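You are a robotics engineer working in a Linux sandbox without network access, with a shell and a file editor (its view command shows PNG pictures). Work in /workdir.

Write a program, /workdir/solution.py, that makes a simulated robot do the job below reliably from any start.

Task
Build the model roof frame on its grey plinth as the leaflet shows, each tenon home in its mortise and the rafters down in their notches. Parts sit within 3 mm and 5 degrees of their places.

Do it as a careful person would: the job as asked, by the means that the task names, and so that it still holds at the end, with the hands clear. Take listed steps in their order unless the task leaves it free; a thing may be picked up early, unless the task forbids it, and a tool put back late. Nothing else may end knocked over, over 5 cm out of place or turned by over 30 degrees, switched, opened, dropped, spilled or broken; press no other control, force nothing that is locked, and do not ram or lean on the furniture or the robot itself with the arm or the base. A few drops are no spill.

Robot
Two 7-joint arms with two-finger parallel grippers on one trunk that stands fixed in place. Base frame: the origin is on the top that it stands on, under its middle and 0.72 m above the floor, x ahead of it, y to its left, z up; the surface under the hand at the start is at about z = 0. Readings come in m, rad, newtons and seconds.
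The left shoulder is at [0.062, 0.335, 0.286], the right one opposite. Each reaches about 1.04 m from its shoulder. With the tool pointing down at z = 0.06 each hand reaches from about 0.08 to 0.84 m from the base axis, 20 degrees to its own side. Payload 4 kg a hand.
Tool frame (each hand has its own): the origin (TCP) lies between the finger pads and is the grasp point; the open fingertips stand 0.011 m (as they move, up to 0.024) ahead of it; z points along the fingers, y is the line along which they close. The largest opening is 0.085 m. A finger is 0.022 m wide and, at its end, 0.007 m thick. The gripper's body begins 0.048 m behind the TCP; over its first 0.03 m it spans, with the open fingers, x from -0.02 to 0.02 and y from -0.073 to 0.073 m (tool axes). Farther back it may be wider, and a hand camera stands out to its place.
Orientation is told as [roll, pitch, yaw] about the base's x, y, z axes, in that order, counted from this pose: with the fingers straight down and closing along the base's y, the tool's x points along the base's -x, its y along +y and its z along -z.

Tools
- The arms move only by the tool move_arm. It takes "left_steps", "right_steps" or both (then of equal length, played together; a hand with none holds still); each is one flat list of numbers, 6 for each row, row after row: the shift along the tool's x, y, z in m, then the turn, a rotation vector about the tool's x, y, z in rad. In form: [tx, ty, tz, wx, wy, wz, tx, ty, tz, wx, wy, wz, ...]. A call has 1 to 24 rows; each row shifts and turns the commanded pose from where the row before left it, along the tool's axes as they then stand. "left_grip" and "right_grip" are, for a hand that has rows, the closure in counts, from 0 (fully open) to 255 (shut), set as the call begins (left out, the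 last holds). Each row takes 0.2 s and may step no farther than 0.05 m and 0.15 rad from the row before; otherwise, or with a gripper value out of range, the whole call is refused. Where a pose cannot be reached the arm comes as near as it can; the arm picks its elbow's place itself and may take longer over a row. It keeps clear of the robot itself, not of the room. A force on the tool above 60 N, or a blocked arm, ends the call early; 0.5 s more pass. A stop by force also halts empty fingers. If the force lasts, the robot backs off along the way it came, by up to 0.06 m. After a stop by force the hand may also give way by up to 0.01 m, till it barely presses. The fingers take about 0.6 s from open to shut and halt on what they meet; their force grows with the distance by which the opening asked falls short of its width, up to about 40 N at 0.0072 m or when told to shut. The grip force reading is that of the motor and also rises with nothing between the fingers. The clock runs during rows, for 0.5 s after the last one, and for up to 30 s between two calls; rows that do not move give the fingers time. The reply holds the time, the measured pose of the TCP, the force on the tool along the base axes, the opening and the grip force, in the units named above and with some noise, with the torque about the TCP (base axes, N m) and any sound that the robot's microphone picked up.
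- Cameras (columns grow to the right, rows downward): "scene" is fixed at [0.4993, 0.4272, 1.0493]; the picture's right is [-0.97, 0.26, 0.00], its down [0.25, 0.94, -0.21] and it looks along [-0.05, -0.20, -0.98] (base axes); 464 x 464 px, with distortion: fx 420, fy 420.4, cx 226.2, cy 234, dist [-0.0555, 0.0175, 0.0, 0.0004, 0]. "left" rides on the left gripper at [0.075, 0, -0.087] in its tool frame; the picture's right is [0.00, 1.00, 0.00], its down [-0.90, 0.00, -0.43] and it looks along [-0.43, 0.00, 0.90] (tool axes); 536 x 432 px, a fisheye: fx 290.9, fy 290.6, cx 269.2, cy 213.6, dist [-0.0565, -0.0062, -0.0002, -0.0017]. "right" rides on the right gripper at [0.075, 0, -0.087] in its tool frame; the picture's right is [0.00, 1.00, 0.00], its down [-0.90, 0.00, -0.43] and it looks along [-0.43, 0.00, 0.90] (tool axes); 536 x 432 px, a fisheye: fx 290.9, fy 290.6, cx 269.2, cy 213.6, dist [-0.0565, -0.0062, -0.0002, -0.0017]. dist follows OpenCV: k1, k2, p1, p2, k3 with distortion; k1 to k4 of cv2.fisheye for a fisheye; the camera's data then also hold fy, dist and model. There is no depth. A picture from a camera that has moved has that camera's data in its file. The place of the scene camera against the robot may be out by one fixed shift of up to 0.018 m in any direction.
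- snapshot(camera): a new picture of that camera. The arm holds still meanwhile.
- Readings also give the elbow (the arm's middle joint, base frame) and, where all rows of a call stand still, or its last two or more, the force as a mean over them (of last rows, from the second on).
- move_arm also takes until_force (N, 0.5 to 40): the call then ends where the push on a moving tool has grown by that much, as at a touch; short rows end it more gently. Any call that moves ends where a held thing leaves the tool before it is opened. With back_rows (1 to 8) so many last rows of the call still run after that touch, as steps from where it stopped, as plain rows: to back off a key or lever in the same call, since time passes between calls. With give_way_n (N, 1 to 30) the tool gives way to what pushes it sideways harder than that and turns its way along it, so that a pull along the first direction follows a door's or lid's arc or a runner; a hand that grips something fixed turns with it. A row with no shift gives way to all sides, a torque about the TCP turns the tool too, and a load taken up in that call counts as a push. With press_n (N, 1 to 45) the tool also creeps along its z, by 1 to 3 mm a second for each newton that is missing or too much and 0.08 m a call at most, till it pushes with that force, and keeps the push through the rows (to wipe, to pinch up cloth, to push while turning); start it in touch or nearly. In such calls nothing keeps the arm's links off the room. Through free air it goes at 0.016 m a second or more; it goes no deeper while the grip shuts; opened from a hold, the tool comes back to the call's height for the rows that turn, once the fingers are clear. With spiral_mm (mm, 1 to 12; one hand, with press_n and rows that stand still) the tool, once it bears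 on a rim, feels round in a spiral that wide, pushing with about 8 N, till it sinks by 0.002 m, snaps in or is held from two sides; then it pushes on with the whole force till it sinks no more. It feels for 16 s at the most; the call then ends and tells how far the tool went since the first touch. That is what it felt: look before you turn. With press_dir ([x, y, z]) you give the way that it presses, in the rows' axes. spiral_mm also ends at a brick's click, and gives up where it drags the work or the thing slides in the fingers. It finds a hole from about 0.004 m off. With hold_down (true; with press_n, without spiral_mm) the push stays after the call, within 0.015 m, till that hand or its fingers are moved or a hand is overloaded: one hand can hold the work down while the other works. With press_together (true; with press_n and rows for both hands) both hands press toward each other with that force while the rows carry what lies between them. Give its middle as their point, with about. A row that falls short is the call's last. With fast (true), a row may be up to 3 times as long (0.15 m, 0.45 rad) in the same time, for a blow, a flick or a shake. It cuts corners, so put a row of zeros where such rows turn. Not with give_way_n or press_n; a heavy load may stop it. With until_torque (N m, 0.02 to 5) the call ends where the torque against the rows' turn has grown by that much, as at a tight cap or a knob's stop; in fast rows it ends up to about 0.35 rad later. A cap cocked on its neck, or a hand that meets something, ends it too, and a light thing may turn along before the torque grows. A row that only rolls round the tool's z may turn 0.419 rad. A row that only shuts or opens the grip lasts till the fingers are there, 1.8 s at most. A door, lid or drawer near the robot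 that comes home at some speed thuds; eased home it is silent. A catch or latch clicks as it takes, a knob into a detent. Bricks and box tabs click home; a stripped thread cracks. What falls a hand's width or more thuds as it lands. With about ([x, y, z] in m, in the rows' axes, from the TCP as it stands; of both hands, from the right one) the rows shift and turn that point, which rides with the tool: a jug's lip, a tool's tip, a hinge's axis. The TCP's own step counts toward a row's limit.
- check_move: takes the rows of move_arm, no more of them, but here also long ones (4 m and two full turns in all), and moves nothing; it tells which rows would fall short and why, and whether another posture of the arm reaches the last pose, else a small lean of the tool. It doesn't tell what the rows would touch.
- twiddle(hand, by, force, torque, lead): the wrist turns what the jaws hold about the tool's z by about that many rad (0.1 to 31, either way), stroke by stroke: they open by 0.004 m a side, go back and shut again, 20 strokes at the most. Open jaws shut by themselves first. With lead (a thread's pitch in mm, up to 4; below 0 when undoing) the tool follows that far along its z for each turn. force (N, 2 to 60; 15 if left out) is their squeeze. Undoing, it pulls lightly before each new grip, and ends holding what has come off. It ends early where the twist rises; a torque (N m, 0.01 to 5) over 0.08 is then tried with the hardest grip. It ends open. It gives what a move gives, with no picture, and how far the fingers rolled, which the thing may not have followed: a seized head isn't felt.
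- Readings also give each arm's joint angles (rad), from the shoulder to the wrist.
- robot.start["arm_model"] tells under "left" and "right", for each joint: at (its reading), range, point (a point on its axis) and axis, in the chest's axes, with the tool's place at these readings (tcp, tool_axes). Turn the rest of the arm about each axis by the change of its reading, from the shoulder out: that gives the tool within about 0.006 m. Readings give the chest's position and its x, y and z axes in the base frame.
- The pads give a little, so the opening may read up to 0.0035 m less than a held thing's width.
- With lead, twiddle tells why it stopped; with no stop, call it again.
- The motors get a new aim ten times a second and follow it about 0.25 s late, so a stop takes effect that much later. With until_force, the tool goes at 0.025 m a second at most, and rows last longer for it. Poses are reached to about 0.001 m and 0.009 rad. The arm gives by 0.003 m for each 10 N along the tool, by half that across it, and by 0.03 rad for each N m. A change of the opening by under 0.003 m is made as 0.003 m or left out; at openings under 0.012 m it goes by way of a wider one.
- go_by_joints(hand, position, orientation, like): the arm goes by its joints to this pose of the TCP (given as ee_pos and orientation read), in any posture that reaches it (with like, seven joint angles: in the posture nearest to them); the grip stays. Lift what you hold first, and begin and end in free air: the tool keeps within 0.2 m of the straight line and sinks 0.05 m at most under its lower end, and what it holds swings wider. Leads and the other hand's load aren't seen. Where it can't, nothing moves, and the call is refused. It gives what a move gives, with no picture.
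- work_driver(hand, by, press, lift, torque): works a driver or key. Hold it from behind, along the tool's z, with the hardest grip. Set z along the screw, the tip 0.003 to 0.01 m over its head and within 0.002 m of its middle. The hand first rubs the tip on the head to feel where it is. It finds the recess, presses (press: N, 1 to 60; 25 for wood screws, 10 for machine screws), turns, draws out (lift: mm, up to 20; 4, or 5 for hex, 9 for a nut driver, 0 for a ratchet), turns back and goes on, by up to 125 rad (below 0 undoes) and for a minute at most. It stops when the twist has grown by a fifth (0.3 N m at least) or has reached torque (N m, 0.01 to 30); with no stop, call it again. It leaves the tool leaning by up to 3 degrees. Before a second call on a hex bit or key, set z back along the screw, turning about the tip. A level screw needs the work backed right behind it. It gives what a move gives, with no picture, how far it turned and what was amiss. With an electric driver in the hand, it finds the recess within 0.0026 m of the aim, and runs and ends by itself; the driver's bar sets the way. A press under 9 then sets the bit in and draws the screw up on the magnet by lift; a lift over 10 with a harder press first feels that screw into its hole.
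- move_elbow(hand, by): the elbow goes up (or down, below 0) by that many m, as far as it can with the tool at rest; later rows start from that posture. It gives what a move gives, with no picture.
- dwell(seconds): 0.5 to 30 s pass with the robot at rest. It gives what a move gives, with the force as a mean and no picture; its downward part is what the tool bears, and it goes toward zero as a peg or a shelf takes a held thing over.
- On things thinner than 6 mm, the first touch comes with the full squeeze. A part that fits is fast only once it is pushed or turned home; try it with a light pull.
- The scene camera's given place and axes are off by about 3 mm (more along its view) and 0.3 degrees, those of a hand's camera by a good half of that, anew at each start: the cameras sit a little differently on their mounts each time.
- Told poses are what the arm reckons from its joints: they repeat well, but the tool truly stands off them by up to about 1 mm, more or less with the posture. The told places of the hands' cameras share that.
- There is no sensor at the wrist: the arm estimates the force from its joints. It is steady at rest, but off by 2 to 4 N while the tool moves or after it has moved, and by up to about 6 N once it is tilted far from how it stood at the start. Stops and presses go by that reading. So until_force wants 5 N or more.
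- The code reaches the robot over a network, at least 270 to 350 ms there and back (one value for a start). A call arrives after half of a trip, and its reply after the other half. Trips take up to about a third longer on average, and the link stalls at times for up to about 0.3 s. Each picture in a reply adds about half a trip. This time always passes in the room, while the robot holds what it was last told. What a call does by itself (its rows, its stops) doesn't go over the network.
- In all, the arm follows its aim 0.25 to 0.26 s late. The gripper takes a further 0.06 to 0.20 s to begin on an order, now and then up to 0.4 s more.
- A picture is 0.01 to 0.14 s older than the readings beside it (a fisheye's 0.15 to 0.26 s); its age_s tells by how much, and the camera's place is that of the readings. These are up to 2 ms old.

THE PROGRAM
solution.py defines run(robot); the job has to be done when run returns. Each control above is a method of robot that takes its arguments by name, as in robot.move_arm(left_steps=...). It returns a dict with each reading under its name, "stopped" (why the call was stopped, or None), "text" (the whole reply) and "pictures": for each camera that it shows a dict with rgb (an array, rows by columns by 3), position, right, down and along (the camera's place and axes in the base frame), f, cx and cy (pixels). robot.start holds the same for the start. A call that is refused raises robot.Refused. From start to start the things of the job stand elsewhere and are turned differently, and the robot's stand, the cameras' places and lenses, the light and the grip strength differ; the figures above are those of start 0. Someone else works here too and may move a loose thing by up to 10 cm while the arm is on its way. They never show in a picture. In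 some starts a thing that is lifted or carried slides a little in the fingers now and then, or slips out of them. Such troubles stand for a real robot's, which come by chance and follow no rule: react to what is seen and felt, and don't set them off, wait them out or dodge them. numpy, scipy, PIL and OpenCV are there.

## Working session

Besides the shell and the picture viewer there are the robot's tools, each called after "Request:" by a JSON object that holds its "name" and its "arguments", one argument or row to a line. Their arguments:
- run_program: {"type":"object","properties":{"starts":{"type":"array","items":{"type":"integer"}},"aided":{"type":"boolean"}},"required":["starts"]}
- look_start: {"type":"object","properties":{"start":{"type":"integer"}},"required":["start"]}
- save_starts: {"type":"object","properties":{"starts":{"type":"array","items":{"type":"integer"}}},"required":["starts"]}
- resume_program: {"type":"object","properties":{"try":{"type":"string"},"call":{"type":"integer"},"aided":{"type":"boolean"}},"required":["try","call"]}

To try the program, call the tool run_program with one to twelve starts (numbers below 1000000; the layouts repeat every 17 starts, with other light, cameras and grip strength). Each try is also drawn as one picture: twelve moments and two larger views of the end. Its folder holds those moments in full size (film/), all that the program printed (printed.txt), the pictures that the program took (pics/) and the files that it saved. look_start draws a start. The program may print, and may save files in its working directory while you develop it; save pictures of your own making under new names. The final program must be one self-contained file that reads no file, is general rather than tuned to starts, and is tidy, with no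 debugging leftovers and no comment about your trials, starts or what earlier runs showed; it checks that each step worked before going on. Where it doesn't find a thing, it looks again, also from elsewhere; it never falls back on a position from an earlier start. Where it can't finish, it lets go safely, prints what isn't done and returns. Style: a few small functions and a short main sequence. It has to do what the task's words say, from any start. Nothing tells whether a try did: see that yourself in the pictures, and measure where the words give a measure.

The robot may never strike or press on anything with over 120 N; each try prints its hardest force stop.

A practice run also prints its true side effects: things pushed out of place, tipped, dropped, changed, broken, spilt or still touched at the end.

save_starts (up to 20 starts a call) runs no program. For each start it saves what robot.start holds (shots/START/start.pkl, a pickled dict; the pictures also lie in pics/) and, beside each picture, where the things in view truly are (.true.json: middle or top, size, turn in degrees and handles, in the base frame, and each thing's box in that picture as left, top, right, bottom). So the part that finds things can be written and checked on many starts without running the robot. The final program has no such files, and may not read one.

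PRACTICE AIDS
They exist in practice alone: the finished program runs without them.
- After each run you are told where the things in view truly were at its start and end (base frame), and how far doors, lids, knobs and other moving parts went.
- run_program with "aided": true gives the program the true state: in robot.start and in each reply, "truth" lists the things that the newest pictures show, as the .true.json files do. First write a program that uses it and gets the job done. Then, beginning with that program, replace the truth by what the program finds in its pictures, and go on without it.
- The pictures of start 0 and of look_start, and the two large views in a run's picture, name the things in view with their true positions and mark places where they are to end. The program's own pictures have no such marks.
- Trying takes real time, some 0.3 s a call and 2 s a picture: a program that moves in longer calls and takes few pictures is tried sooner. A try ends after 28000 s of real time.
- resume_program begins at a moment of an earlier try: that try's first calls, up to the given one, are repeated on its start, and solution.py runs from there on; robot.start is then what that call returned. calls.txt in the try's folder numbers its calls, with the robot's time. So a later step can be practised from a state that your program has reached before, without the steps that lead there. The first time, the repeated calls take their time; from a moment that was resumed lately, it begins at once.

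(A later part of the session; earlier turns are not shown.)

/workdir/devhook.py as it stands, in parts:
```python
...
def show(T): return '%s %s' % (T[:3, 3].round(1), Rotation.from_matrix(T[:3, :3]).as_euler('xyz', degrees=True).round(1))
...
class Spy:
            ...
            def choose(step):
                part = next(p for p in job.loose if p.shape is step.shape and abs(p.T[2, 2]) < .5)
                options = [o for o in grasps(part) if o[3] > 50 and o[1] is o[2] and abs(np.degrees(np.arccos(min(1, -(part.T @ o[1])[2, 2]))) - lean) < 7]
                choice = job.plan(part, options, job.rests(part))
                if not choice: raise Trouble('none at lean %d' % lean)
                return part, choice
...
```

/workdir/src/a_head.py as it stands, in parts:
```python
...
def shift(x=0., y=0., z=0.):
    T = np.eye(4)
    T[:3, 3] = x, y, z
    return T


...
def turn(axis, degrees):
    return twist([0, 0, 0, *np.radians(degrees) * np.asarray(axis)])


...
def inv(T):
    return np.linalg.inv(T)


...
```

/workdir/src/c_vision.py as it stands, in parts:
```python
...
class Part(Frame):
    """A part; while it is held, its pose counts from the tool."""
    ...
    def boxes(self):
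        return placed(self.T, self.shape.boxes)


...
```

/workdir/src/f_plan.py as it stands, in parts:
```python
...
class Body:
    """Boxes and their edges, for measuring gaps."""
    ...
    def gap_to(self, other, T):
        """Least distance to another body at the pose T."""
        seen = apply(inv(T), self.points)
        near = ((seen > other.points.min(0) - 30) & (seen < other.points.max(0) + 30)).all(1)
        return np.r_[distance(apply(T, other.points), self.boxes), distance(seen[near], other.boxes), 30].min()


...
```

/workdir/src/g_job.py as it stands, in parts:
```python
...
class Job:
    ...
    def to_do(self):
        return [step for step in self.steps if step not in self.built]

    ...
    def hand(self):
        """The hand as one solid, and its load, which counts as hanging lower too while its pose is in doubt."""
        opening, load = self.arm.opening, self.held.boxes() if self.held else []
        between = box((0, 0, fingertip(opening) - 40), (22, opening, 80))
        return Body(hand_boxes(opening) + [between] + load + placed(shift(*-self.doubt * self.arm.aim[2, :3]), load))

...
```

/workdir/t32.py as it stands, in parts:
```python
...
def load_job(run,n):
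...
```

```bash
cd /workdir; cat src/d_arm.py src/f_plan.py; cat t65.py; cat t32.py | head -50
```

```text
# ---------------------------------------------------------------- the arm

USUAL_JOINTS = np.array([.3, .3, 0, 1.1, 0, 1.7, 0])


class Trouble(Exception):
    """A step went wrong; it may be tried again."""


def pointing_down(x, y, z, yaw):
    return shift(x, y, z) @ turn(Z, yaw) @ turn(Y, 180)


class Arm:
    """One arm: its commanded pose (aim), its measured pose (told) and its camera."""

    def __init__(self, robot, side):
        self.robot, self.side = robot, side
        self.read(robot.start)
        self.aim, self.stuck = self.told, False
        model = robot.start['arm_model'][side]
        shoulder, elbow, wrist = np.array(model['point'])[1::2] * 1000
        self.shoulder = shoulder + np.array(robot.start['chest position']) * 1000
        self.upper, self.fore = norm(elbow - shoulder), norm(wrist - elbow)
        self.length = norm(np.array(model['tcp']) * 1000 - wrist)
        self.mount = Frame(inv(self.told) @ camera_pose(robot.start['pictures'][side]))

    def read(self, reply):
        self.told = shift(*np.array(reply[self.side + '_ee_pos']) * 1000)
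        self.told[:3, :3] = Rotation.from_euler('xyz', reply[self.side + '_orientation']).as_matrix()
        self.told = self.told @ turn(Y, 180)
        self.opening = reply[self.side + '_width'] * 1000
        self.force = np.array(reply[self.side + '_force'])
        self.elbow = np.array(reply[self.side + '_elbow']) * 1000
        self.joints = reply[self.side + '_joint angles']

    def posture(self, T):
        """Distance from shoulder to wrist, the forearm's roll, and the wrist's bend and roll, with the elbow up."""
        to_wrist = T[:3, 3] - self.length * T[:3, 2] - self.shoulder
        span = norm(to_wrist)
        hinge = np.cross(Z, to_wrist) / norm(to_wrist[:2])
        droop = np.arccos(np.clip((span ** 2 + self.fore ** 2 - self.upper ** 2) / (2 * span * self.fore), -1, 1))
        forearm = turn(hinge, np.degrees(droop))[:3, :3] @ to_wrist / span
        axis = np.cross(T[:3, 2], forearm)
        return span, *np.degrees([np.arctan2(T[:3, 2] @ hinge, -axis @ hinge), np.arccos(forearm @ T[:3, 2]),
                                  np.arctan2(axis @ T[:3, 0], axis @ T[:3, 1])])

    def reaches(self, T, ease):
        span, swivel, bend, roll = self.posture(T)
        return 261 - 2 * ease < span < self.upper + self.fore - 6 + ease and 8 - ease < bend < 110 + ease \
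            and abs(swivel) < 90 + 4 * ease and abs(roll) < 150 + 3 * ease

    def within_reach(self, T):
        """The pose shifted toward or away from the shoulder, and turned, as far as the arm's reach and wrist need."""
        for _ in range(8):
            *level, up = T[:3, 3] - self.length * T[:3, 2] - self.shoulder
            span = np.clip(norm([*level, up]), 262, self.upper + self.fore - 7)
            T = shift(*np.array(level) * (np.sqrt(span ** 2 - up ** 2) / norm(level) - 1), 0) @ T
            *_, bend, roll = self.posture(T)
            if bend < 110:
                break
            T = T @ turn((np.sin(np.radians(roll)), np.cos(np.radians(roll)), 0), (bend - 109) / 2)
        return T

    def between(self, A, B, step=45.):
        """Poses from A to B on a straight line, rolling the way round that the wrist allows."""
        roll = self.posture(B)[3] - self.posture(A)[3]
        swing = gap(A, B @ turn(Z, -roll))[3:]
        whole = norm(swing + np.radians(roll) * Z)
        count = int(max(norm(B[:3, 3] - A[:3, 3]) / step, whole / (step / 330)) - 1e-6) + 1
        poses = []
        for s in np.arange(1, count + 1) / count:
            poses.append(A @ twist(np.r_[0, 0, 0, swing * s]) @ turn(Z, roll * s))
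            poses[-1][:3, 3] = A[:3, 3] + s * (B[:3, 3] - A[:3, 3])
        return poses

    def move(self, *goals, opening=None, step=45., **options):
        """Goes through the goals; returns why it stopped early, or None."""
        poses = [self.aim]
        for goal in goals:
            poses += self.between(poses[-1], goal, step)
        if opening is not None:
            options[self.side + '_grip'] = int(np.clip(255 - 3 * opening, 0, 255))
        for first in range(0, len(poses) - 1, 24):
            leg = poses[first:first + 25]
            rows = np.array([gap(a, b) for a, b in zip(leg, leg[1:])]) * np.repeat([.001, 1], 3)
            reply = self.robot.move_arm(**{self.side + '_steps': rows.ravel().tolist()}, **options)
            self.read(reply)
            self.aim = leg[-1]
            if reply['stopped'] or 'out of reach' in reply['text']:
                self.aim = self.stopped_at(leg) if 'as was asked' in str(reply['stopped']) else self.told
                self.stuck |= 'out of reach' in reply['text']
                return reply['stopped'] or 'out of reach'
        drift = gap(self.aim, self.told)
        if norm(self.force) < 4.5 and norm(drift[:3]) < 3:
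            self.aim = self.aim @ twist(.35 * drift)

    def stopped_at(self, leg):
        """The commanded pose after a touch: on the rows' line, as far along as the tool got."""
        poses = [T for a, b in zip(leg, leg[1:]) for T in self.between(a, b, max(.1, norm(gap(a, b)[:3]) / 20))]
        return min([leg[0]] + poses, key=lambda T: norm(T[:3, 3] - self.told[:3, 3]))

    def raise_elbow(self):
        """Brings the elbow back up if it has sagged to one side."""
        to_wrist = self.told[:3, 3] - self.length * self.told[:3, 2] - self.shoulder
        span = norm(to_wrist)
        along = min((span ** 2 + self.upper ** 2 - self.fore ** 2) / (2 * span), self.upper)
        across = np.sqrt(self.upper ** 2 - along ** 2)
        top = self.shoulder[2] + (along * to_wrist[2] + across * norm(to_wrist[:2])) / span
        if top - self.elbow[2] > 20:
            print('  elbow', top - self.elbow[2], np.degrees(STATE['last']['left_joint angles']).round())  # dbg
            self.read(self.robot.move_elbow(hand=self.side, by=(top - self.elbow[2] - 3) / 1000))
            print('  elbow', top - self.elbow[2], np.degrees(STATE['last']['left_joint angles']).round(), deg(gap(self.aim, self.told)))  # dbg

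    def tool_at(self, joints):
        """The tool's position and orientation at these joint angles, as the readings would give them."""
        model = self.robot.start['arm_model'][self.side]
        T = shift(*self.robot.start['chest position'])
        for angle, at, point, axis in zip(joints, model['at'], np.array(model['point']), model['axis']):
            T = T @ shift(*point) @ turn(axis, np.degrees(angle - at)) @ shift(*-point)
        axes = Rotation.from_matrix(T[:3, :3] @ np.transpose(model['tool_axes']) * (-1, 1, -1))
        return {'position': apply(T, model['tcp']).tolist(), 'orientation': axes.as_euler('xyz').tolist()}

    def unwind(self):
        """Frees the arm from a joint's limit: rises high, and goes bit by bit into the usual posture."""
        for _ in range(int(430 - self.aim[2, 3]) // 30):
            if self.move(self.within_reach(shift(0, 0, 30) @ self.aim)) not in (None, 'out of reach'):
                raise Trouble('the hand cannot rise')
        for _ in range(60):
            joints = self.joints + np.clip(USUAL_JOINTS - self.joints, -.8, .8) * RANDOM.random(7)
            goal = self.tool_at(joints)
            if goal['position'][2] > .38 and norm(USUAL_JOINTS - self.joints) > .4:
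                with contextlib.suppress(self.robot.Refused):
                    self.read(self.robot.go_by_joints(hand=self.side, like=joints.tolist(), **goal))
        self.aim, self.stuck = self.told, False

    def look(self):
        picture = self.robot.snapshot(camera=self.side)['pictures'][self.side]
        return View(picture, self.told, self.mount, self.opening)


# ---------------------------------------------------------------- the leaflet

class Step:
    """A part's place on the plinth, its joints (mouth, step that carries it) and how deep they go."""

    def __init__(self, shape, pose, depth, joints):
        self.shape, self.pose, self.depth = shape, pose, depth
        self.mouths, self.carriers = np.array([j[0] for j in joints], float), [j[1] for j in joints]


def leaflet():
    posts = {(x, y): Step(LONG, shift(x, y, 45.5), 10, [((x, y, 0), None)]) for x, y in SOCKETS[::-1]}
    ties = {x: Step(TIE, shift(x, 0, 78) @ turn(Z, 90), 31, [((x, y, 101), posts[x, y]) for y in (-55, 55)])
            for x in (85, -85)}
    plates = {y: Step(PURLIN, shift(0, y, 94), 15, [((x, y, 101), posts[x, y]) for x in (-85, 85)]) for y in (-55, 55)}
    kings = {x: Step(SHORT, shift(x, 0, 112), 12, [((x, 0, 86), ties[x])]) for x in (85, -85)}
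    ridge = Step(PURLIN, shift(0, 0, 146), 12, [((x, 0, 150), kings[x]) for x in (-85, 85)])
    rafters = [Step(RAFTER, shift(x, 0, 119.5) @ turn(Z, 90), 6,
                    [((x, -55, 102), plates[-55]), ((x, 55, 102), plates[55]), ((x, 0, 154), ridge)])
               for x in NOTCHES[::-1]]
    return [*posts.values(), *ties.values(), *plates.values(), *kings.values(), ridge, *rafters]


def equals(shape, T):
    """The poses in which the shape fills the same space."""
    return [T @ turn(Z, yaw) @ turn(X, flip) for yaw in range(0, 360, 90 if shape in POSTS else 180)
            for flip in (0, 180)[:1 + (shape is SHORT)]]


def nearest_equal(shape, T, like):
    return min(equals(shape, T), key=lambda pose: norm(gap(pose, like)[3:]))


def misfit(part, T):
    """How far a part is from a pose, in mm and in degrees."""
    error = gap(nearest_equal(part.shape, T, part.T), part.T)
    return norm(error[:3]), np.degrees(norm(error[3:]))


def aligned(T, points, wanted, exact):
    """The pose T moved so that its points come near the wanted ones, and the exact ones onto them."""
    R, spokes = np.eye(4), [np.vstack([p - p.mean(0), 5 * np.eye(3)]) for p in (wanted, points)]
    R[:3, :3] = Rotation.align_vectors(*spokes)[0].as_matrix()
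    return shift(*(wanted - apply(R, points))[exact].mean(0)) @ R @ T


# ---------------------------------------------------------------- grasps and free space

TIP = 24.


def grasp(point, yaw, tilt, depth=0.):
    """The tool's pose with its fingertips so far past a point."""
    return shift(*point) @ turn(Z, yaw) @ turn(Y, 180 + tilt) @ shift(0, 0, depth - TIP)


def bar_grasps(part, frame, half):
    """Across the upper face of a bar. One that is hard to get at turns into fingers that lean or stand askew."""
    face = max(range(0, 360, 90), key=lambda roll: (part.T @ frame @ turn(X, roll))[2, 2])
    wide, tall = half[:0:-1] if face % 180 else half[1:]
    turns = [(lean, 0) for lean in range(-24, 25, 3)] + [(0, skew) for skew in (-45, -30, 30, 45)]
    for (lean, skew), catch in itertools.product(turns, (13, 10, 7.5, 5.5)):
        sin, cos = abs(np.sin(np.radians(lean))), np.cos(np.radians(lean))
        width = 2 * (wide * cos + tall * sin) / np.cos(np.radians(skew)) + 22 * abs(np.tan(np.radians(skew)))
        upright, leaning = frame @ turn(X, face), frame @ turn(X, face + lean)
        spots = np.linspace(-.75, .75, 7) / (1 + abs(skew) / 90)
        for along, yaw, tilt in itertools.product(spots, (0, 180), range(-45, 46, 15)):
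            point = along * half[0], 0, tall * cos - wide * sin - catch + 11 * abs(np.sin(np.radians(tilt)))
            cost = abs(lean) + abs(skew) + abs(tilt) / 4 + 10 * abs(along)
            cost += abs(catch - 5.5 - abs(tilt) / 15) if face else 90 / catch - 7
            yield cost, leaning @ grasp(point, yaw + skew, tilt), upright @ grasp(point, yaw, tilt), width


def shoulder_grasps(frame, length):
    """Lengthwise, with the fingertips on the tenons: for a post with no room at its sides."""
    for roll, yaw in itertools.product(range(0, 360, 15), (90, 270)):
        tenon = 5 * abs(turn(X, roll)[2, :3]).sum()
        hold = frame @ turn(X, roll) @ grasp((0, 0, tenon), yaw, 0, TIP - fingertip(length))
        yield 40, hold, hold, length


def post_grasps(part):
    """Across the body, best high up, in line, and so that the camera will look down; a lying post in more ways."""
    frame, half = part.shape.boxes[1]
    for along, yaw, tilt, depth in itertools.product((1, 0, -1), range(0, 360, 90), range(-180, 180, 10), (6, 0, -3)):
        hold = frame @ grasp((0, 0, along * (half[2] - 12)), yaw, tilt, depth)
        level_view = max(0, .4 - abs(np.cos(np.radians(tilt - 25))))
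        yield abs(tilt) / 5 + 6 - depth + 5 * (1 - along) + 100 * level_view, hold, hold, 18
    if abs(part.T[2, 2]) < .8:
        bar = frame @ turn(Y, 90)
        for cost, *rest in (*bar_grasps(part, bar, half[::-1]), *shoulder_grasps(bar, 2 * half[2])):
            yield cost + 40, *rest


def rafter_grasps(part):
    """By the faces at the apex, or else by the edges of a leg, best slanting from the apex."""
    for yaw, tilt in itertools.product((0, 180), range(-50, 51, 10)):
        yield abs(tilt) / 5, *[grasp((0, 0, 39), yaw, tilt)] * 2, 12
    for (leg, _), side, along in itertools.product(RAFTER.boxes[:2], (-90, 90), range(-40, 41, 16)):
        for yaw, tilt in itertools.product((0, 180), range(-60, 61, 10)):
            hold = leg @ turn(X, side) @ grasp((along, 0, 11 * abs(np.sin(np.radians(tilt))) - 4), yaw, tilt)
            yield 35 + 20 * hold[2, 2] + along * leg[0, 3] / 400, hold, hold, 16.4


def beam_grasps(part):
    """As a bar, or with the fingers in two notches."""
    yield from bar_grasps(part, np.eye(4), part.shape.high)
    for yaw, tilt in itertools.product((90, 270) * (part.shape is PURLIN), [*range(-55, -10, 5), *range(15, 60, 5)]):
        in_notches = grasp((0, 0, 3.2), yaw, tilt, TIP - fingertip(66)) @ shift(11 * np.sign(tilt), 0, 0)
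        yield 10 + abs(tilt) / 5, in_notches, in_notches, 67


def grasps(part):
    """Cost, the tool's pose on the part before and after the fingers shut, and the width between them."""
    return (post_grasps if part.shape in POSTS else beam_grasps if part.shape in BEAMS else rafter_grasps)(part)


def is_firm(shape, reach, hold):
    """Whether a grasp is good enough to fit the part with."""
    if shape in POSTS:
        return reach is hold and abs(hold[2, 1]) < .5
    x, _, z = apply(reach, (0, 0, TIP))
    return abs(reach[1, 1]) > .998 and (shape is RAFTER or abs(x) < 40 and z < 1 and reach[2, 2] < -.94)


def useful_grasps(part):
    """A sample of the tool's poses for taking a part as it lies, so that it can be fitted or righted next."""
    def is_useful(cost, reach, hold):
        if part.shape in BEAMS:
            return cost < 15 and (part.T[2, 2] < .5 or is_firm(part.shape, reach, hold))
        return reach is hold and hold[2, 2] < -.45 and (part.T @ reach)[2, 2] < -.55

    return part.T @ RANDOM.choice([option[1] for option in grasps(part) if is_useful(*option[:3])], 16)


def lays(part):
    """Cost and pose for letting a part go. From a slant it falls onto its nearest face."""
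    if part.shape in POSTS:
        return [(50, turn(Y, 90)), (90, turn(Y, 65)), (110, turn(Y, 115)), (150, np.eye(4))]
    if part.shape is RAFTER:
        return [(50, np.eye(4)), (100, turn(X, 90)), (140, turn(X, 60)), (140, turn(X, 120))]
    up = -part.T[2] if part.held else part.T[2]
    lying = 90 * round(np.arctan2(abs(up[1]), up[2]) / (np.pi / 2))
    return [(12, turn(X, lying - 50)), (100, turn(X, lying))] if lying else [(50, np.eye(4))]


def fallen(shape, T):
    """The pose T after the part has tipped about its lowest edge onto its nearest face."""
    points = apply(T, shape.points)
    edge = points[points[:, 2].argmin()]
    up = max([*T[:3, :3].T, *-T[:3, :3].T], key=lambda axis: axis[2])
    tip = twist(np.r_[edge, Rotation.align_vectors(Z, up)[0].as_rotvec()])
    return resting(shape, tip @ shift(*-edge) @ T, edge[2])


class Body:
    """Boxes and their edges, for measuring gaps."""

    def __init__(self, boxes, ground=()):
        self.solids, self.boxes, self.points = boxes, boxes + list(ground), wire(boxes)

    def gap_to(self, other, T):
        """Least distance to another body at the pose T."""
        seen = apply(inv(T), self.points)
        near = ((seen > other.points.min(0) - 30) & (seen < other.points.max(0) + 30)).all(1)
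        return np.r_[distance(apply(T, other.points), self.boxes), distance(seen[near], other.boxes), 30].min()


@functools.cache
def body_of_hand(opening):
    return Body(hand_boxes(opening))


def holder_boxes(part):
    """The pieces of rack or stand under an upright post or rafter pair."""
    bars = [box((x, 0, 12), (28, 47, 25)) for x in (-79, 79)]
    pieces = [box((0, 0, 6), (49, 49, 12))] * (part.shape in POSTS) + bars * (part.shape is RAFTER)
    return placed(shift(*part.T[:2, 3], 9) @ turn(Z, heading(part.T)), pieces) * bool(abs(part.T[2, 2]) > .9)


def cells(points):
    return np.clip(points[..., :2] / 2 + (0, 50), 0, 599).astype(np.int32)


def height_map(boxes):
    """The top of the highest box over each 2 mm cell of the table."""
    heights = np.zeros((600, 600), np.float32)
    for corners in sorted((wire([solid], 999) for solid in boxes), key=lambda corners: corners[:, 2].max()):
        cv2.fillConvexPoly(heights, cv2.convexHull(cells(corners)), corners[:, 2].max())
    return heights


def cheapest(options, surcharge):
    """Total cost and the option (cost, ...) for which it is about the least; (inf, None) if none will do."""
    best, patience = (np.inf, None), 12
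    for option in sorted(options, key=lambda option: option[0]):
        if option[0] >= best[0] or patience == 0:
            break
        total = option[0] + surcharge(*option[1:])
        patience -= total < np.inf
        if total < best[0]:
            best = total, option
    return best


from t9 import *
d,job,V=setup(sys.argv[1]); want=[int(a) for a in sys.argv[2:]]; ims=[]
for n in want:
    v=min(V[1:],key=lambda v:abs(v.e['n']-n)); im=v.rgb[...,::-1].copy(); cv2.putText(im,str(v.e['n']),(5,25),0,.8,(255,255,255),2); ims.append(im)
ims+=[ims[0]*0]*(-len(ims)%3)
cv2.imwrite('v.png',np.vstack([np.hstack(ims[k:k+3]) for k in range(0,len(ims),3)]))
from t9 import *
import dev; dev.STATE={"n":0}
def load_job(run,n):
    d=pickle.load(open(f'runs/{run}/saves.pkl','rb')); s=d['saves'][n]; job=Job(Fake(d['start'])); un=lambda p:p and Part(SH[p[0]],p[1],p[2])
    job.arm.read(s['last']); job.arm.aim=s['aim']; job.arm.mount.T=s['mount']; job.arm.mount.white=s['white']
    job.mat,job.mat_size,job.plinth,job.held,job.holders=s['mat'],s['mat_size'],un(s['plinth']),un(s['held']),s['holders']
    job.holders=[b for p in map(un,d['saves'][min(d['saves'])]['loose']) for b in holder_boxes(p)] if run<'018' else job.holders
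    job.first_hold=s['first_hold']; job.tries=s.get('tries',2); job.built={job.steps[i]:un(p) for i,p in s['built']}; job.loose=[un(p) for p in s['loose']]
    import json; f=sorted(glob.glob(f'runs/{run}/pics/*scene.json')); p=json.load(open(f[-1])) if f else d['start']['pictures']['scene']
    if f: p['rgb']=cv2.imread(f[-1][:-4]+'png')[...,::-1]
    job.scenery+=placed(job.mat,[box((0,0,-8),(*job.mat_size,10))])+find_leaflet(View(p,np.eye(4),Frame(camera_pose(p))),job.mat,job.mat_size[1])
    return job
if __name__=='__main__':
    job=load_job('016_start20',229); room=job.room(); h=inv(job.held.T); hand=body_of_hand(21)
    for c,T,roll in job.rests(job.held):
        P=T@h
        print('%.0f'%c,show(T),roll,'|',show(P@turn(Y,180)),'%.2f'%P[2,2],np.round(job.arm.posture(P)),np.round(job.arm.posture(shift(0,0,45)@P)),'%.1f'%(room.gap_to(hand,P)))
    job=load_job('016_start20',221); part=[p for p in job.loose if p.shape is PURLIN][0]
    for c,T,roll in job.rests(part)[::4]: print(c,show(T))
    c,(_,reach,hold,w,sl)=job.plan(job.steps[10],part); print(c,show(hold@turn(Y,180))); d=job.destination(None,hold,18,job.room(part),job.rests(part)); print(d[0],show(d[1][1]),job.arm.posture(d[1][1]@hold),job.room(part).gap_to(hand,d[1][1]@hold))
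    print(job.robot.start['arm_model']['left']['range'])
```

```bash
cd /workdir; cat mk.sh; python t65.py 040_start66 673 677 682 686 693 695
```

```text
#!/bin/bash
# mk.sh dev "troubles=1,resume=('009_start0',105),until=6,recover=1" | mk.sh final
cd /workdir
if [ "$1" = final ]; then cat src/*.py | grep -v '# dbg$' | sed 's/^     \([a-z]\)/    \1/' > solution.py
else cat src/*.py devhook.py | sed "s/^#CFG/CFG.update($2)/" > solution.py; fi
python -m py_compile solution.py && wc -l solution.py
```

View /workdir/v.png

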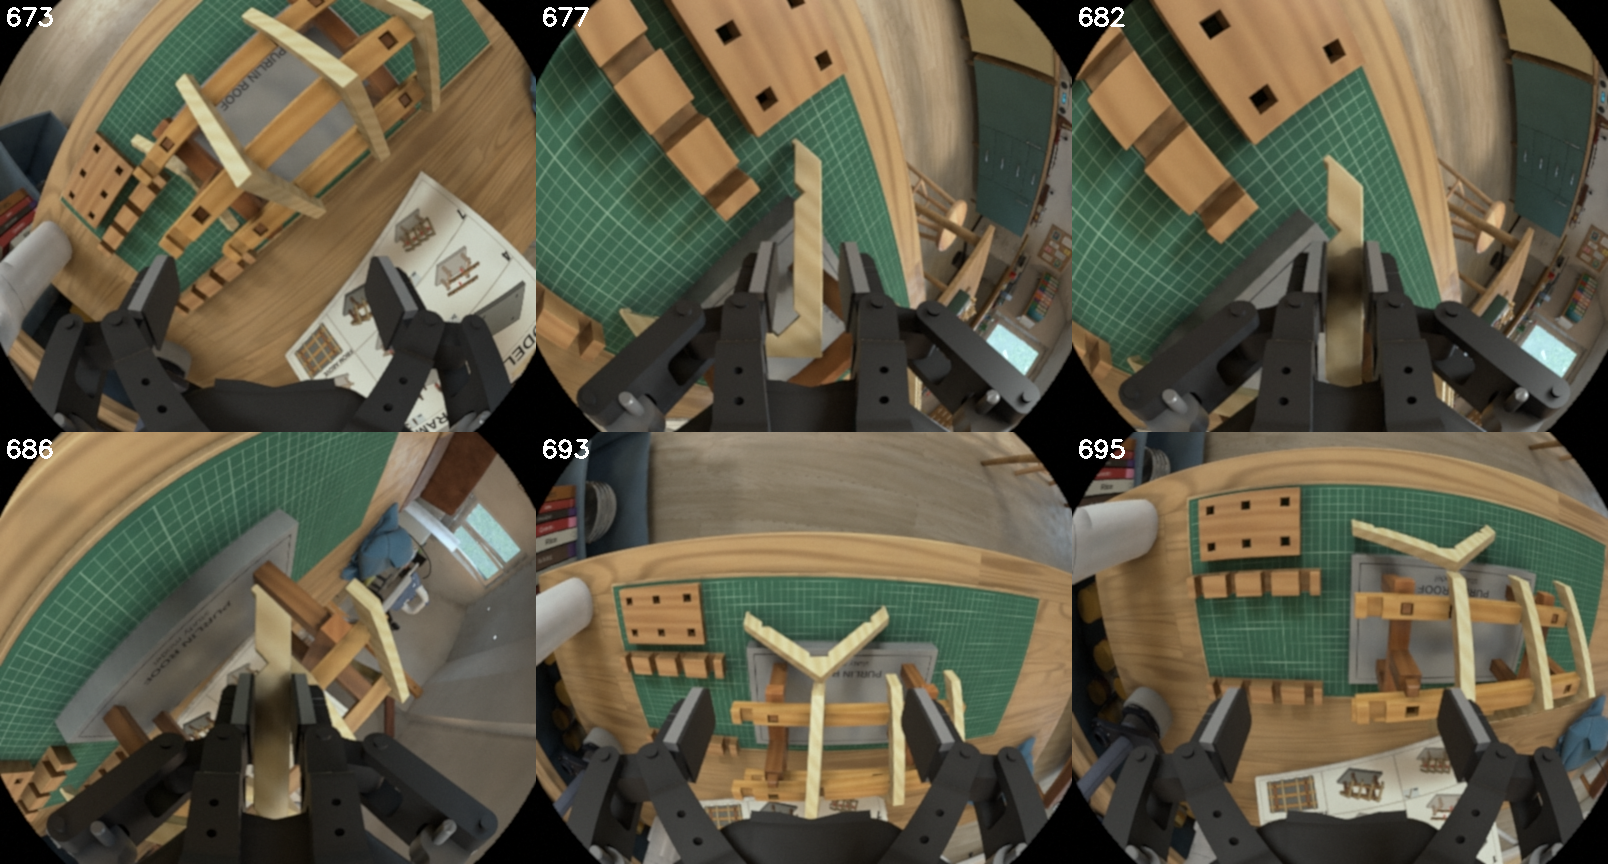

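```bash
cd /workdir; cat devhook.py; cat src/b_shapes.py; cat t49.py
```

```text
# ---- development hooks
import pickle, time, traceback
np.set_printoptions(precision=2, suppress=True, linewidth=200)
LOG, STATE, SAVES = [], {'n': 0}, {}
CFG = dict(drops={}, troubles=1, resume=None, until=99)
#CFG
SH = {s.name: s for s in (PLINTH, LONG, SHORT, TIE, PURLIN, RAFTER)}
class Abort(Exception): pass
import warnings; warnings.filterwarnings('ignore', 'Gimbal')
def show(T): return '%s %s' % (T[:3, 3].round(1), Rotation.from_matrix(T[:3, :3]).as_euler('xyz', degrees=True).round(1))
def deg(g): return np.r_[g[:3], np.degrees(g[3:])]
def checkpoint(job, steps, step, troubles):
    pk = lambda p: p and (p.shape.name, p.T.copy(), p.held)
    SAVES[STATE['n']] = dict(aim=job.arm.aim, mount=job.arm.mount.T, white=job.arm.mount.white, mat=job.mat, mat_size=job.mat_size, plinth=pk(job.plinth), held=pk(job.held),
        built=[(steps.index(s), pk(p)) for s, p in job.built.items()], loose=[pk(p) for p in job.loose], holders=job.holders, scenery=job.scenery, first_hold=job.first_hold, tries=job.tries, tours=job.tours, last={k: v for k, v in STATE['last'].items() if k != 'pictures'})
    pickle.dump(dict(saves=SAVES, start=STATE['start']), open('saves.pkl', 'wb'))
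    print('STEP', steps.index(step), step.shape.name, 'call', STATE['n'], 'clock', STATE['last']['clock'], 'real', round(time.time() - STATE['t']))
    STATE['drop'] = CFG['drops'].pop(steps.index(step), STATE.get('drop'))
    if troubles >= CFG['troubles'] or steps.index(step) >= CFG['until']: raise Abort
def restore(job, steps):
    STATE['job'] = job
    if not CFG['resume']: return False
    s = STATE['saved']; un = lambda p: p and Part(SH[p[0]], p[1], p[2])
    job.arm.read(s['last']); STATE['last'] = s['last']; job.arm.aim = s['aim']; job.arm.mount.T = s['mount']; job.arm.mount.white = s['white']
    job.mat, job.mat_size, job.plinth, job.held, job.holders, job.tours = s['mat'], s['mat_size'], un(s['plinth']), un(s['held']), s['holders'], s['tours']
    job.scenery = s.get('scenery') or job.scenery + placed(job.mat, [box((0, 0, -8), (*job.mat_size, 10))])
    job.tries = s.get("tries", 2); job.fresh = True; job.first_hold = s.get('first_hold'); job.built = {steps[i]: un(p) for i, p in s['built']}; job.loose = [un(p) for p in s['loose']]
    if CFG.get('recover'): job.recover()
    return True
class Spy:
    def __init__(s, robot): s.r, s.start, s.Refused = robot, STATE['start'], robot.Refused; STATE['last'] = robot.start
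    def __getattr__(s, name):
        def call(**kw):
            job = STATE.get('job'); drop = STATE.get('drop')
            if name == 'move_arm' and drop is not None and job.held and 'left_steps' in kw:
                rows = len(kw['left_steps']) // 6
                STATE['drop'] = drop - rows
                if drop <= rows:
                    STATE['drop'] = None; STATE['n'] += 2
                    r = s.r.move_arm(left_steps=kw['left_steps'][:6 * max(drop, 1)])
                    s.r.move_arm(left_steps=[0.] * (6 if CFG.get('brief') else 12), left_grip=max(0, int(255 - 3000 * r['left_width'] - (15 if CFG.get('brief') else 36))))
                    r = dict(call(left_steps=[0.] * 12, left_grip=255)); r['stopped'] = 'emulated slip at %s' % r['left_ee_pos']
                    return r
            r = getattr(s.r, name)(**kw); STATE['n'] += 1
            if name == 'snapshot':
                job = STATE.get('job')
                world = [(p.shape.name, p.T.copy(), p.held) for p in job.parts] if job else None
                LOG.append(dict(n=STATE['n'], cam=kw['camera'], pic=dict(r['pictures'][kw['camera']]), truth=r.get('truth'), world=world, mount=job.arm.mount.T.copy() if job else None,
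                                read={k: v for k, v in STATE['last'].items() if k not in ('pictures', 'truth', 'arm_model')}))
            elif 'clock' in r:
                STATE['last'] = r
                if r['stopped'] and 'as was asked' not in r['stopped'] or 'reach' in r['text'] or 'sound' in r['text'] or 'heard' in r['text']:
                    print('  !!', STATE['n'], r['clock'], [l for l in r['text'].split('\n') if not l.startswith(('left_', 'right_', 'chest', 'clock', 'left joints', 'right joints'))], np.degrees(r['left_joint angles']).round(), r['left_width'], r['left_ee_pos'])
            return r
        return call
_run = run
def run(robot):
    import sys
    STATE['start'] = robot.start
    if CFG['resume']:
        d = pickle.load(open('/workdir/runs/%s/saves.pkl' % CFG['resume'][0], 'rb'))
        STATE['start'], STATE['saved'], STATE['n'] = d['start'], d['saves'][CFG['resume'][1]], CFG['resume'][1]
    if CFG.get('random'):
        rng = np.random.default_rng(int(abs(STATE['start']['pictures']['scene']['position'][0]) * 1e6) + CFG.get('seed', 0))
        CFG['drops'] = {int(rng.choice(group)): int(rng.integers(3, CFG.get("most", 18))) for group in CFG['random']}
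        print('drops', CFG['drops'])
    STATE['t'] = time.time(); spy = Spy(robot); out = sys.stdout; sys.stdout = open('debug.txt', 'w', buffering=1)
    try: _run(spy)
    except Abort: print('aborted')
    except Exception: print(traceback.format_exc())
    finally:
        sys.stdout = out
        lines = open('debug.txt').readlines()
        print(''.join([l[:150].rstrip() + '\n' for l in lines[:-1] if l.startswith('Trouble')][:6] + lines[-1:])[:900], end='')
        pickle.dump(dict(log=LOG, start=STATE['start']), open('log.pkl', 'wb'))
        print('real', round(time.time() - STATE['t']), 'cpu', round(time.process_time()), 'calls', STATE['n'], 'pics', len(LOG))

def drop_all(robot):
    job = Job(robot); steps = job.steps
    if not restore(job, steps):
        park(Arm(robot, 'right')); job.recover()
    rng = np.random.default_rng(int(abs(job.arm.mount.T[0, 3]) * 1e6) + CFG.get('seed', 0))
    for step in [s for s in steps if s not in job.built and s.shape.name[0] in CFG['kinds']]:
        STATE['drop'] = int(rng.integers(2, CFG.get('most', 16)))
        try:
            job.pick(step)
            c, choice = job.destination(step, inv(job.held.T), job.arm.opening, job.room(), [])
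            job.travel(shift(0, 0, step.depth + 14) @ (choice[1] if choice else job.place_of(step)) @ inv(job.held.T))
            STATE['drop'] = 1; job.go(job.arm.aim)
        except Trouble as t: print('DROP', step.shape.name, STATE['n'], t)
        job.held = None
        job.arm.move(job.arm.within_reach(shift(0, 0, 40) @ job.arm.aim)); job.tour()
if CFG.get('kinds'): _run = drop_all

def shoulders(robot):
    job = Job(robot); steps = job.steps; restore(job, steps); park(Arm(robot, 'right')); job.recover(); plain = job.choose
    for step in (steps[0], steps[8]):
        job.choose = plain; job.pick(step); job.tries = 0; job.build(step)
        for lean in (0, 15, 30, 45):
            def choose(step):
                part = next(p for p in job.loose if p.shape is step.shape and abs(p.T[2, 2]) < .5)
                options = [o for o in grasps(part) if o[3] > 50 and o[1] is o[2] and abs(np.degrees(np.arccos(min(1, -(part.T @ o[1])[2, 2]))) - lean) < 7]
                choice = job.plan(part, options, job.rests(part))
                if not choice: raise Trouble('none at lean %d' % lean)
                return part, choice
            job.choose = choose
            try: job.build(step)
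            except Trouble as t:
                print('Trouble', lean, t)
                if 'none' not in str(t): job.recover()
if CFG.get('shoulders'): _run = shoulders
# ---------------------------------------------------------------- shapes of the parts

MORTISE = 10.8


def box(centre, size, pitch=0.):
    return shift(*centre) @ turn(Y, pitch), np.array(size, float) / 2


def wire(boxes, step=9.):
    """Points along the edges of the boxes."""
    points = []
    for (frame, half), axis in itertools.product(boxes, range(3)):
        ticks = [np.linspace(-h, h, 2 + int(2 * h / step) * (i == axis)) for i, h in enumerate(half)]
        points.append(apply(frame, np.stack(np.meshgrid(*ticks), -1).reshape(-1, 3)))
    return np.unique(np.vstack(points), axis=0)


def prism(outline, width):
    """Edges (start, end, normals of both faces, concave) of an anticlockwise x-z outline drawn out along y."""
    corners = [np.array([x, 0., z]) for x, z in outline]
    sides = [b - a for a, b in zip(corners, corners[1:] + corners[:1])]
    normals = [np.array([s[2], 0, -s[0]]) / norm(s) for s in sides]
    edges = []
    for i, (a, side, normal) in enumerate(zip(corners, sides, normals)):
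        half = Y * width / 2
        edges += [(a + s * half, a + side + s * half, normal, s * Y, False) for s in (-1, 1)]
        edges.append((a - half, a + half, normal, normals[i - 1], side @ normals[i - 1] > 0))
    return edges


def slab(length, width, bottom, top):
    return prism([(-length / 2, bottom), (length / 2, bottom), (length / 2, top), (-length / 2, top)], width)


def rims(centres, z, up):
    ring = np.array([(-1, -1, 0), (1, -1, 0), (1, 1, 0), (-1, 1, 0), (-1, -1, 0)]) * MORTISE / 2
    return [(a + (x, y, z), b + (x, y, z), up * Z, up * Z, False)
            for x, y in centres for a, b in zip(ring, ring[1:])]


class Shape:
    """Points along a part's edges, to be matched with pictures, and the boxes that fill it."""

    def __init__(self, name, edges, boxes):
        self.name, self.boxes = name, boxes
        self.corners = np.insert(wire(boxes, 999), 3, 1, axis=1)
        self.core = np.vstack([apply(frame, np.outer(np.linspace(-.8, .8, 2 + int(half.max() / 8)),
                                                     half * (np.arange(3) == half.argmax()))) for frame, half in boxes])
        rows = []
        for number, (a, b, n1, n2, concave) in enumerate(edges):
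            length = norm(b - a)
            count = int(np.clip(length / 3, 1, 6 + length / 7))
            for s in (np.arange(count) + .5) / count:
                rows.append(np.r_[a + s * (b - a), (b - a) / length, n1, n2, concave, number, length])
        rows = np.array(rows)
        self.points, self.tangents, self.n1, self.n2 = np.split(rows[:, :12], 4, axis=1)
        self.concave, self.edge, self.length = rows[:, 12] > 0, rows[:, 13], rows[:, 14]
        self.low, self.high = self.points.min(0), self.points.max(0)


def post_shape(name, foot, body, head):
    levels = np.cumsum([0, foot, body, head]) - (foot + body + head) / 2
    pieces = list(zip((10, 18, 10), levels, levels[1:]))
    edges = [e for w, a, b in pieces for e in slab(w, w, a, b)
             if w == 18 or not (e[0][2] == e[1][2] and e[0][2] in levels[1:3])]
    return Shape(name, edges, [box((0, 0, (a + b) / 2), (w, w, b - a)) for w, a, b in pieces])


def tie_shape():
    edges = slab(150, 18, -8, 8) + rims([(-55, 0), (0, 0), (55, 0)], 8, 1) + rims([(-55, 0), (55, 0)], -8, -1)
    return Shape('tie beam', edges, [box((0, 0, 0), (150, 18, 16))])


def purlin_shape(notch=13.2, floor=2.):
    cuts = [x + s * notch / 2 for x in NOTCHES for s in (-1, 1)]
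    top = [(x, z) for i, x in enumerate(cuts) for z in ((floor, 8) if i % 2 else (8, floor))]
    edges = prism([(-128, 8), (-128, -8), (128, -8), (128, 8)] + top[::-1], 18)
    edges += rims([(-85, 0), (85, 0)], 8, 1) + rims([(-85, 0), (85, 0)], -8, -1)
    ends = np.reshape([-128] + cuts + [128], (-1, 2))
    lands = [box(((a + b) / 2, 0, 0), (b - a, 18, 16)) for a, b in ends]
    return Shape('notched beam', edges, [box((0, 0, (floor - 8) / 2), (256, 18, floor + 8))] + lands)


def rafter_shape():
    half = [(9.8, 28.4), (9.8, 23), (56, -23.5), (65.3, -23.5), (65.3, -32.6), (84.2, -51.6), (84.2, -55.6),
            (88, -55.6), (88, -31.9)]
    outline = half + [(0, 56)] + [(-x, z) for x, z in half[::-1]]
    legs = [box((s * 41, 0, 3.4), (108, 11.7, 16.4), s * 45) for s in (-1, 1)]
    legs += [box((s * 85, 0, -42), (5.6, 11, 20)) for s in (-1, 1)]
    return Shape('rafter pair', prism(outline, 11.7), legs + [box((0, 0, 42), (19, 11.7, 19), 45)])


NOTCHES = (-112, -40, 40, 112)
SOCKETS = [(x, y) for x in (-85, 85) for y in (-55, 55)]
PLINTH = Shape('plinth', slab(256, 168, -22, 0) + rims(SOCKETS, 0, 1), [box((0, 0, -11), (256, 168, 22))])
LONG = post_shape('long post', 10, 70, 31)
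SHORT = post_shape('short post', 12, 52, 12)
TIE, PURLIN, RAFTER = tie_shape(), purlin_shape(), rafter_shape()
POSTS, BEAMS = (LONG, SHORT), (TIE, PURLIN)


def fingertip(opening):
    """How far the fingertips stand ahead of the TCP; they swing back as they open."""
    return np.sqrt(57.5 ** 2 - (opening / 2 - 5.5) ** 2) - 33


def hand_boxes(opening):
    """The camera, then the gripper, in the tool's frame."""
    tip, inner = fingertip(opening), opening / 2
    boxes = [box((83, 0, -100), (40, 44, 40)), box((-42, 0, -103), (28, 40, 46)),
             box((0, 0, -74), (40, 134 + opening / 5, 46)), box((0, 0, -225), (84, 84, 265))]
    for s in (-1, 1):
        boxes += [box((0, s * (inner + 3.8), tip - 19), (22, 7.6, 38)),
                  box((0, s * (inner + 7.3), tip - 25), (18, 14.6, 38)),
                  box((0, s * (inner + 12), tip - 50), (34, 26, 20)),
                  box((0, s * (inner + 50) / 2, tip - 69), (38, 50 - inner + opening / 2, 20))]
    return boxes


def placed(T, boxes):
    return [(T @ frame, half) for frame, half in boxes]


def hidden(points, eye, boxes):
    """Which points lie behind or inside any of the boxes, seen from the eye."""
    out = np.zeros(len(points), bool)
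    for frame, half in boxes:
        start = (points - frame[:3, 3]) @ frame[:3, :3]
        ray = (eye - frame[:3, 3]) @ frame[:3, :3] - start + 1e-9
        a, b = (-half - start) / ray, (half - start) / ray
        out |= np.maximum(np.minimum(a, b).max(1), 0) < np.minimum(np.maximum(a, b).min(1), 1)
    return out


def grown(boxes, by):
    return [(frame, half + by) for frame, half in boxes]


# planning-only recovery from dropped poses: t49.py kinds part parts [ids]
from t32 import *
import time,warnings,io,contextlib; warnings.filterwarnings('ignore')
D=pickle.load(open('drops.pkl','rb')); KIND='lllltt'+'nn'+'ss'+'n'+'rrrr'
def scenario(i):
    run,n,k,R=D[i]; job=load_job(run,n); part=job.loose[k]; part.T=max(equals(part.shape,R),key=lambda T:T[2,2]); job.fresh=True
    return job,part
def virtual(job,target,limit=10):
    log=''
    for _ in range(limit+4):
        if not job.to_do: return True,log
        step=job.to_do[0]
        try: part,(cost,reach,hold,w,sl)=job.choose(step)
        except Trouble: return False,log+' STUCK'
        job.tries=2*(part in job.loose and is_firm(part.shape,reach,hold)); job.held=Part(part.shape,inv(hold),held=True); job.first_hold=job.held.T
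        tag=('*' if part is target else '')+part.shape.name[0]+('' if part in job.loose else '!')
        job.loose=[p for p in job.loose if p is not part]; job.built={s:p for s,p in job.built.items() if p is not part}
        job.arm.opening=w if reach is hold else 18
        held=hold,job.arm.opening,job.room(); ch=job.destination(job.places(step) if job.tries and part.shape is step.shape else [],*held)[1]; fin=bool(ch)
        ch=ch or job.destination(job.rests(job.held),*held)[1]; job.held=None
        if ch is None: return False,log+' %s NOWHERE'%tag
        if fin:
            job.built[step]=Part(part.shape,ch[1]); job.moved=[]; log+=' %s>B'%tag
            if part is target: return True,log
        else:
            new=Part(part.shape,fallen(part.shape,ch[1])); job.loose.append(new); log+=' %s>(%d,%d,t%d)'%(tag,*new.T[:2,3],np.degrees(np.arccos(np.clip(new.T[2,2],-1,1))))
            job.moved.append(new); job.set_downs+=1
            if part is target: target=new
            limit-=1
            if not limit: break
    return False,log+' LOOP'
if __name__=='__main__':
    ids=[int(a) for a in sys.argv[4:]] or [i for i in range(len(D)) if KIND[i%15] in sys.argv[1] and D[i][3][2,3]>-20]
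    for i in ids[int(sys.argv[2])::int(sys.argv[3])]:
        job,part=scenario(i); t=time.time(); T=part.T; rel=inv(job.plinth.T)@T
        with contextlib.redirect_stdout(io.StringIO()): ok,log=virtual(job,part)
        print('OK  ' if ok else 'FAIL',KIND[i%15],i,'step',i%15,'at',T[:3,3].round().astype(int),'rel',rel[:2,3].round().astype(int),'t%d'%np.degrees(np.arccos(np.clip(T[2,2],-1,1))),log,'%ds'%(time.time()-t),flush=True)
```

```bash
cd /workdir; cat t9.py | head -30; cat b.sh; grep -n "def distance" -A10 src/*.py; cat > t66.py <<'E'
from t32 import *
import warnings; warnings.filterwarnings('ignore')
for n in (673,789):
    job=load_job('040_start66',n); job.fresh=True
    part,(c,reach,hold,w,sl)=job.choose(job.to_do[0]); print(show(part.T),c,show(hold@turn(Y,180)))
    job.held=Part(part.shape,inv(hold),held=True); job.loose.remove(part); job.arm.opening=w
    T=part.T@hold; hand=job.hand()
    for p in [job.plinth,*job.built.values()]:
        g=[Body(p.boxes()).gap_to(hand,shift(0,0,z)@T) for z in range(0,130,10)]
        if min(g)<5: print(p.shape.name,p.T[:3,3].round(),np.round(g))
E
cat src/*.py devhook.py > dev.py; time python t66.py
```

```text
from dev import *
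import time
STATE={}
def setup(run):
    d,arm,V=load_run(run); job=Job(Fake(d['start']))
    for v in V[1:]: v.mount=job.arm.mount
    m=find_mat(V[0]); job.mat,job.mat_size=m[0],np.array(m[1:])
    return d,job,V
SH={s.name:s for s in (PLINTH,LONG,SHORT,TIE,PURLIN,RAFTER)}
def world(v): return [Part(SH[n],T.copy(),h) for n,T,h in v.e['world']]
src=open('src/c_vision.py').read()
if __name__=='__main__':
  for run,ns in (('008_start0',(37,58,79,104,117,119,121)),('008_start2',(29,31,33,35))):
    for g in (1,1.5,2.2,3):
        d,job,V=setup(run)
        V=[v for v in V if v.e['n']<125]
        for v in V: v.rgb=(255*(v.rgb/255)**g*(1.4**(g-1))).astype(np.float32)
        job.locate_plinth(V[1:7]); P=job.plinth; out=[]
        for v in V[7:]:
            if v.e['n'] not in ns: continue
            W=world(v); old=W[0]
            for p in W[1:]:
                if not p.held: p.T=P.T@inv(old.T)@p.T
            W[0]=P
            B=[p for p in W if p.shape is LONG and (p.held or p.T[0,3]>380)]
            adjust([v],[P]+B,{v:spread(.6,.06),**{p:spread(3,2) for p in B}},W)
            out+=['%.1f'%((inv(P.T)@v.pose_of(p))[2,3]-45.5) for p in B]+['|']
        print(run,g,P.T[:3,3],deg(gap(inv(job.arm.told)@camera_pose(d['start']['pictures']['left']),job.arm.mount.T)),*out)
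  d,job,V=setup('008_start0')
  for v in V[1:150:6]: print(v.e['n'],np.degrees(v.e['read']['left_joint angles']).round(),v.e['read']['left_elbow'],v.told[:3,3])
(python t24.py 015_start34 1,9,12 "$1" > /tmp/o1 2>&1 & python t24.py 015_start39 3,9,12 "$1" > /tmp/o2 2>&1; wait; cat /tmp/o1 /tmp/o2)
src/e_find.py:331:def distance(points, boxes):
src/e_find.py-332-    """Each point's least distance to the boxes; below zero inside."""
src/e_find.py-333-    frames, halves = (np.array(a, np.float32) for a in zip(*boxes))
src/e_find.py-334-    out = abs(frames[:, :3, :3].transpose(0, 2, 1) @ (np.float32(points.T) - frames[:, :3, 3:])) - halves[..., None]
src/e_find.py-335-    return (np.sqrt((np.maximum(out, 0) ** 2).sum(1)) + np.minimum(out.max(1), 0)).min(0)
src/e_find.py-336-
src/e_find.py-337-
src/e_find.py-338-def overlaps(part, others):
src/e_find.py-339-    return (distance(apply(part.T, part.shape.core), [b for other in others for b in other.boxes()]) < 4.5).mean() > .35
src/e_find.py-340-
src/e_find.py-341-Traceback (most recent call last):
  File "/workdir/t66.py", line 4, in <module>
    job=load_job('040_start66',n); job.fresh=True
  File "/workdir/t32.py", line 4, in load_job
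    d=pickle.load(open(f'runs/{run}/saves.pkl','rb')); s=d['saves'][n]; job=Job(Fake(d['start'])); un=lambda p:p and Part(SH[p[0]],p[1],p[2])
                                                                                ^^^^
NameError: name 'Fake' is not defined. Did you mean: 'Frame'?

real	0m0.400s
user	0m0.547s
sys	0m0.052s
```

```bash
cd /workdir; ls -la __pycache__ | head -40; grep -ln "def load_run\|class Fake" *.py; grep -rl "def load_run" /tmp 2>/dev/null | head; cat src/a_head.py; sed -n 1,70p src/c_vision.py
```

```text
total 212
drwxr-xr-x  2 agent agent   4096 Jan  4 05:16 .
drwxr-xr-x 19 agent agent   4096 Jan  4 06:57 ..
-rw-r--r--  1 agent agent 206360 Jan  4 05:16 solution.cpython-313.pyc
"""Builds the model roof frame. Lengths are in mm, poses are 4x4 matrices in the base frame."""
import contextlib
import functools
import itertools

import cv2
import numpy as np
from scipy.spatial import cKDTree
from scipy.spatial.transform import Rotation

X, Y, Z = np.eye(3)
RANDOM = np.random.default_rng(0)


# ---------------------------------------------------------------- poses

def shift(x=0., y=0., z=0.):
    T = np.eye(4)
    T[:3, 3] = x, y, z
    return T


def twist(d):
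    """Pose from a shift and a rotation vector."""
    T = shift(*d[:3])
    T[:3, :3] = cv2.Rodrigues(np.array(d[3:], float))[0]
    return T


def turn(axis, degrees):
    return twist([0, 0, 0, *np.radians(degrees) * np.asarray(axis)])


def batch(rotations, shifts):
    poses = np.tile(np.eye(4), (len(shifts), 1, 1))
    poses[:, :3, :3], poses[:, :3, 3] = rotations.as_matrix(), shifts
    return poses


def inv(T):
    return np.linalg.inv(T)


def gap(A, B):
    """Shift and rotation vector that lead from pose A to pose B, in A's axes."""
    D = inv(A) @ B
    return np.r_[D[:3, 3], Rotation.from_matrix(D[:3, :3]).as_rotvec()]


def apply(T, points):
    return np.asarray(points, float) @ T[:3, :3].T + T[:3, 3]


def norm(v):
    return np.linalg.norm(v, axis=-1)


def heading(T):
    return np.degrees(np.arctan2(T[1, 0], T[0, 0]))


def spread(mm, degrees):
    """Uncertainty of a pose along and about its own axes."""
    return np.r_[np.broadcast_to(mm, 3), np.radians(np.broadcast_to(degrees, 3))]


# ---------------------------------------------------------------- fitting shapes to pictures

class Frame:
    """A pose that the pictures may adjust."""

    def __init__(self, T):
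        self.T = T


class Part(Frame):
    """A part; while it is held, its pose counts from the tool."""

    def __init__(self, shape, T, held=False):
        self.shape, self.T, self.held, self.trust = shape, T, held, 1.

    def boxes(self):
        return placed(self.T, self.shape.boxes)


def camera_pose(picture):
    axes = np.array([picture['right'], picture['down'], picture['along']], float).T
    T = shift(*np.array(picture['position']) * 1000)
    T[:3, :3] = Rotation.from_matrix(axes).as_matrix()
    return T


class View(Frame):
    """A picture, with the pose of the tool that carried the camera on its mount."""

    def __init__(self, picture, tool, mount, opening=None):
        self.lens, self.told, self.T, self.mount = picture, tool, tool, mount
        self.rgb = np.ascontiguousarray(picture['rgb'], np.uint8)
        self.light = np.float32(self.rgb) ** 2
        self.hand = [] if opening is None else hand_boxes(opening)[1:]
        self.fisheye = picture.get('model') == 'fisheye'

    def camera(self):
        return self.T @ self.mount.T

    def pose_of(self, part):
        return self.T @ part.T if part.held else part.T

    def project(self, points):
        x, y, z = np.moveaxis(apply(inv(self.camera()), points), -1, 0)
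        k = self.lens.get('dist', np.zeros(5))
        if self.fisheye:
            r = np.hypot(x, y) + 1e-9
            angle = np.minimum(np.arctan2(r, z), 1.4)
            scale = angle * np.polyval(np.r_[k[3::-1], 1], angle ** 2) / r
            u, v = x * scale, y * scale
        else:
            x, y = x / z, y / z
            r2 = x * x + y * y
            scale = np.polyval([k[4], k[1], k[0], 1], r2)
            u = x * scale + 2 * k[2] * x * y + k[3] * (r2 + 2 * x * x)
            v = y * scale + 2 * k[3] * x * y + k[2] * (r2 + 2 * y * y)
        f = self.lens['f']
        return np.stack([u * f + self.lens['cx'], v * self.lens.get('fy', f) + self.lens['cy']], -1)

    def covers(self, uv, margin=5):
        size = np.array(self.rgb.shape[1::-1])
        inside = ((uv > margin) & (uv < size - 1 - margin)).all(-1)
        return inside & (norm(uv - (self.lens['cx'], self.lens['cy'])) < 268 - margin) if self.fisheye else inside

    def sample(self, uv, image=None):
        flat = uv.reshape(len(uv), -1, 2).astype(np.float32)
        out = cv2.remap(self.rgb if image is None else image, flat[..., 0], flat[..., 1], cv2.INTER_LINEAR)
        return np.float32(out).reshape(*uv.shape[:-1], -1)
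```

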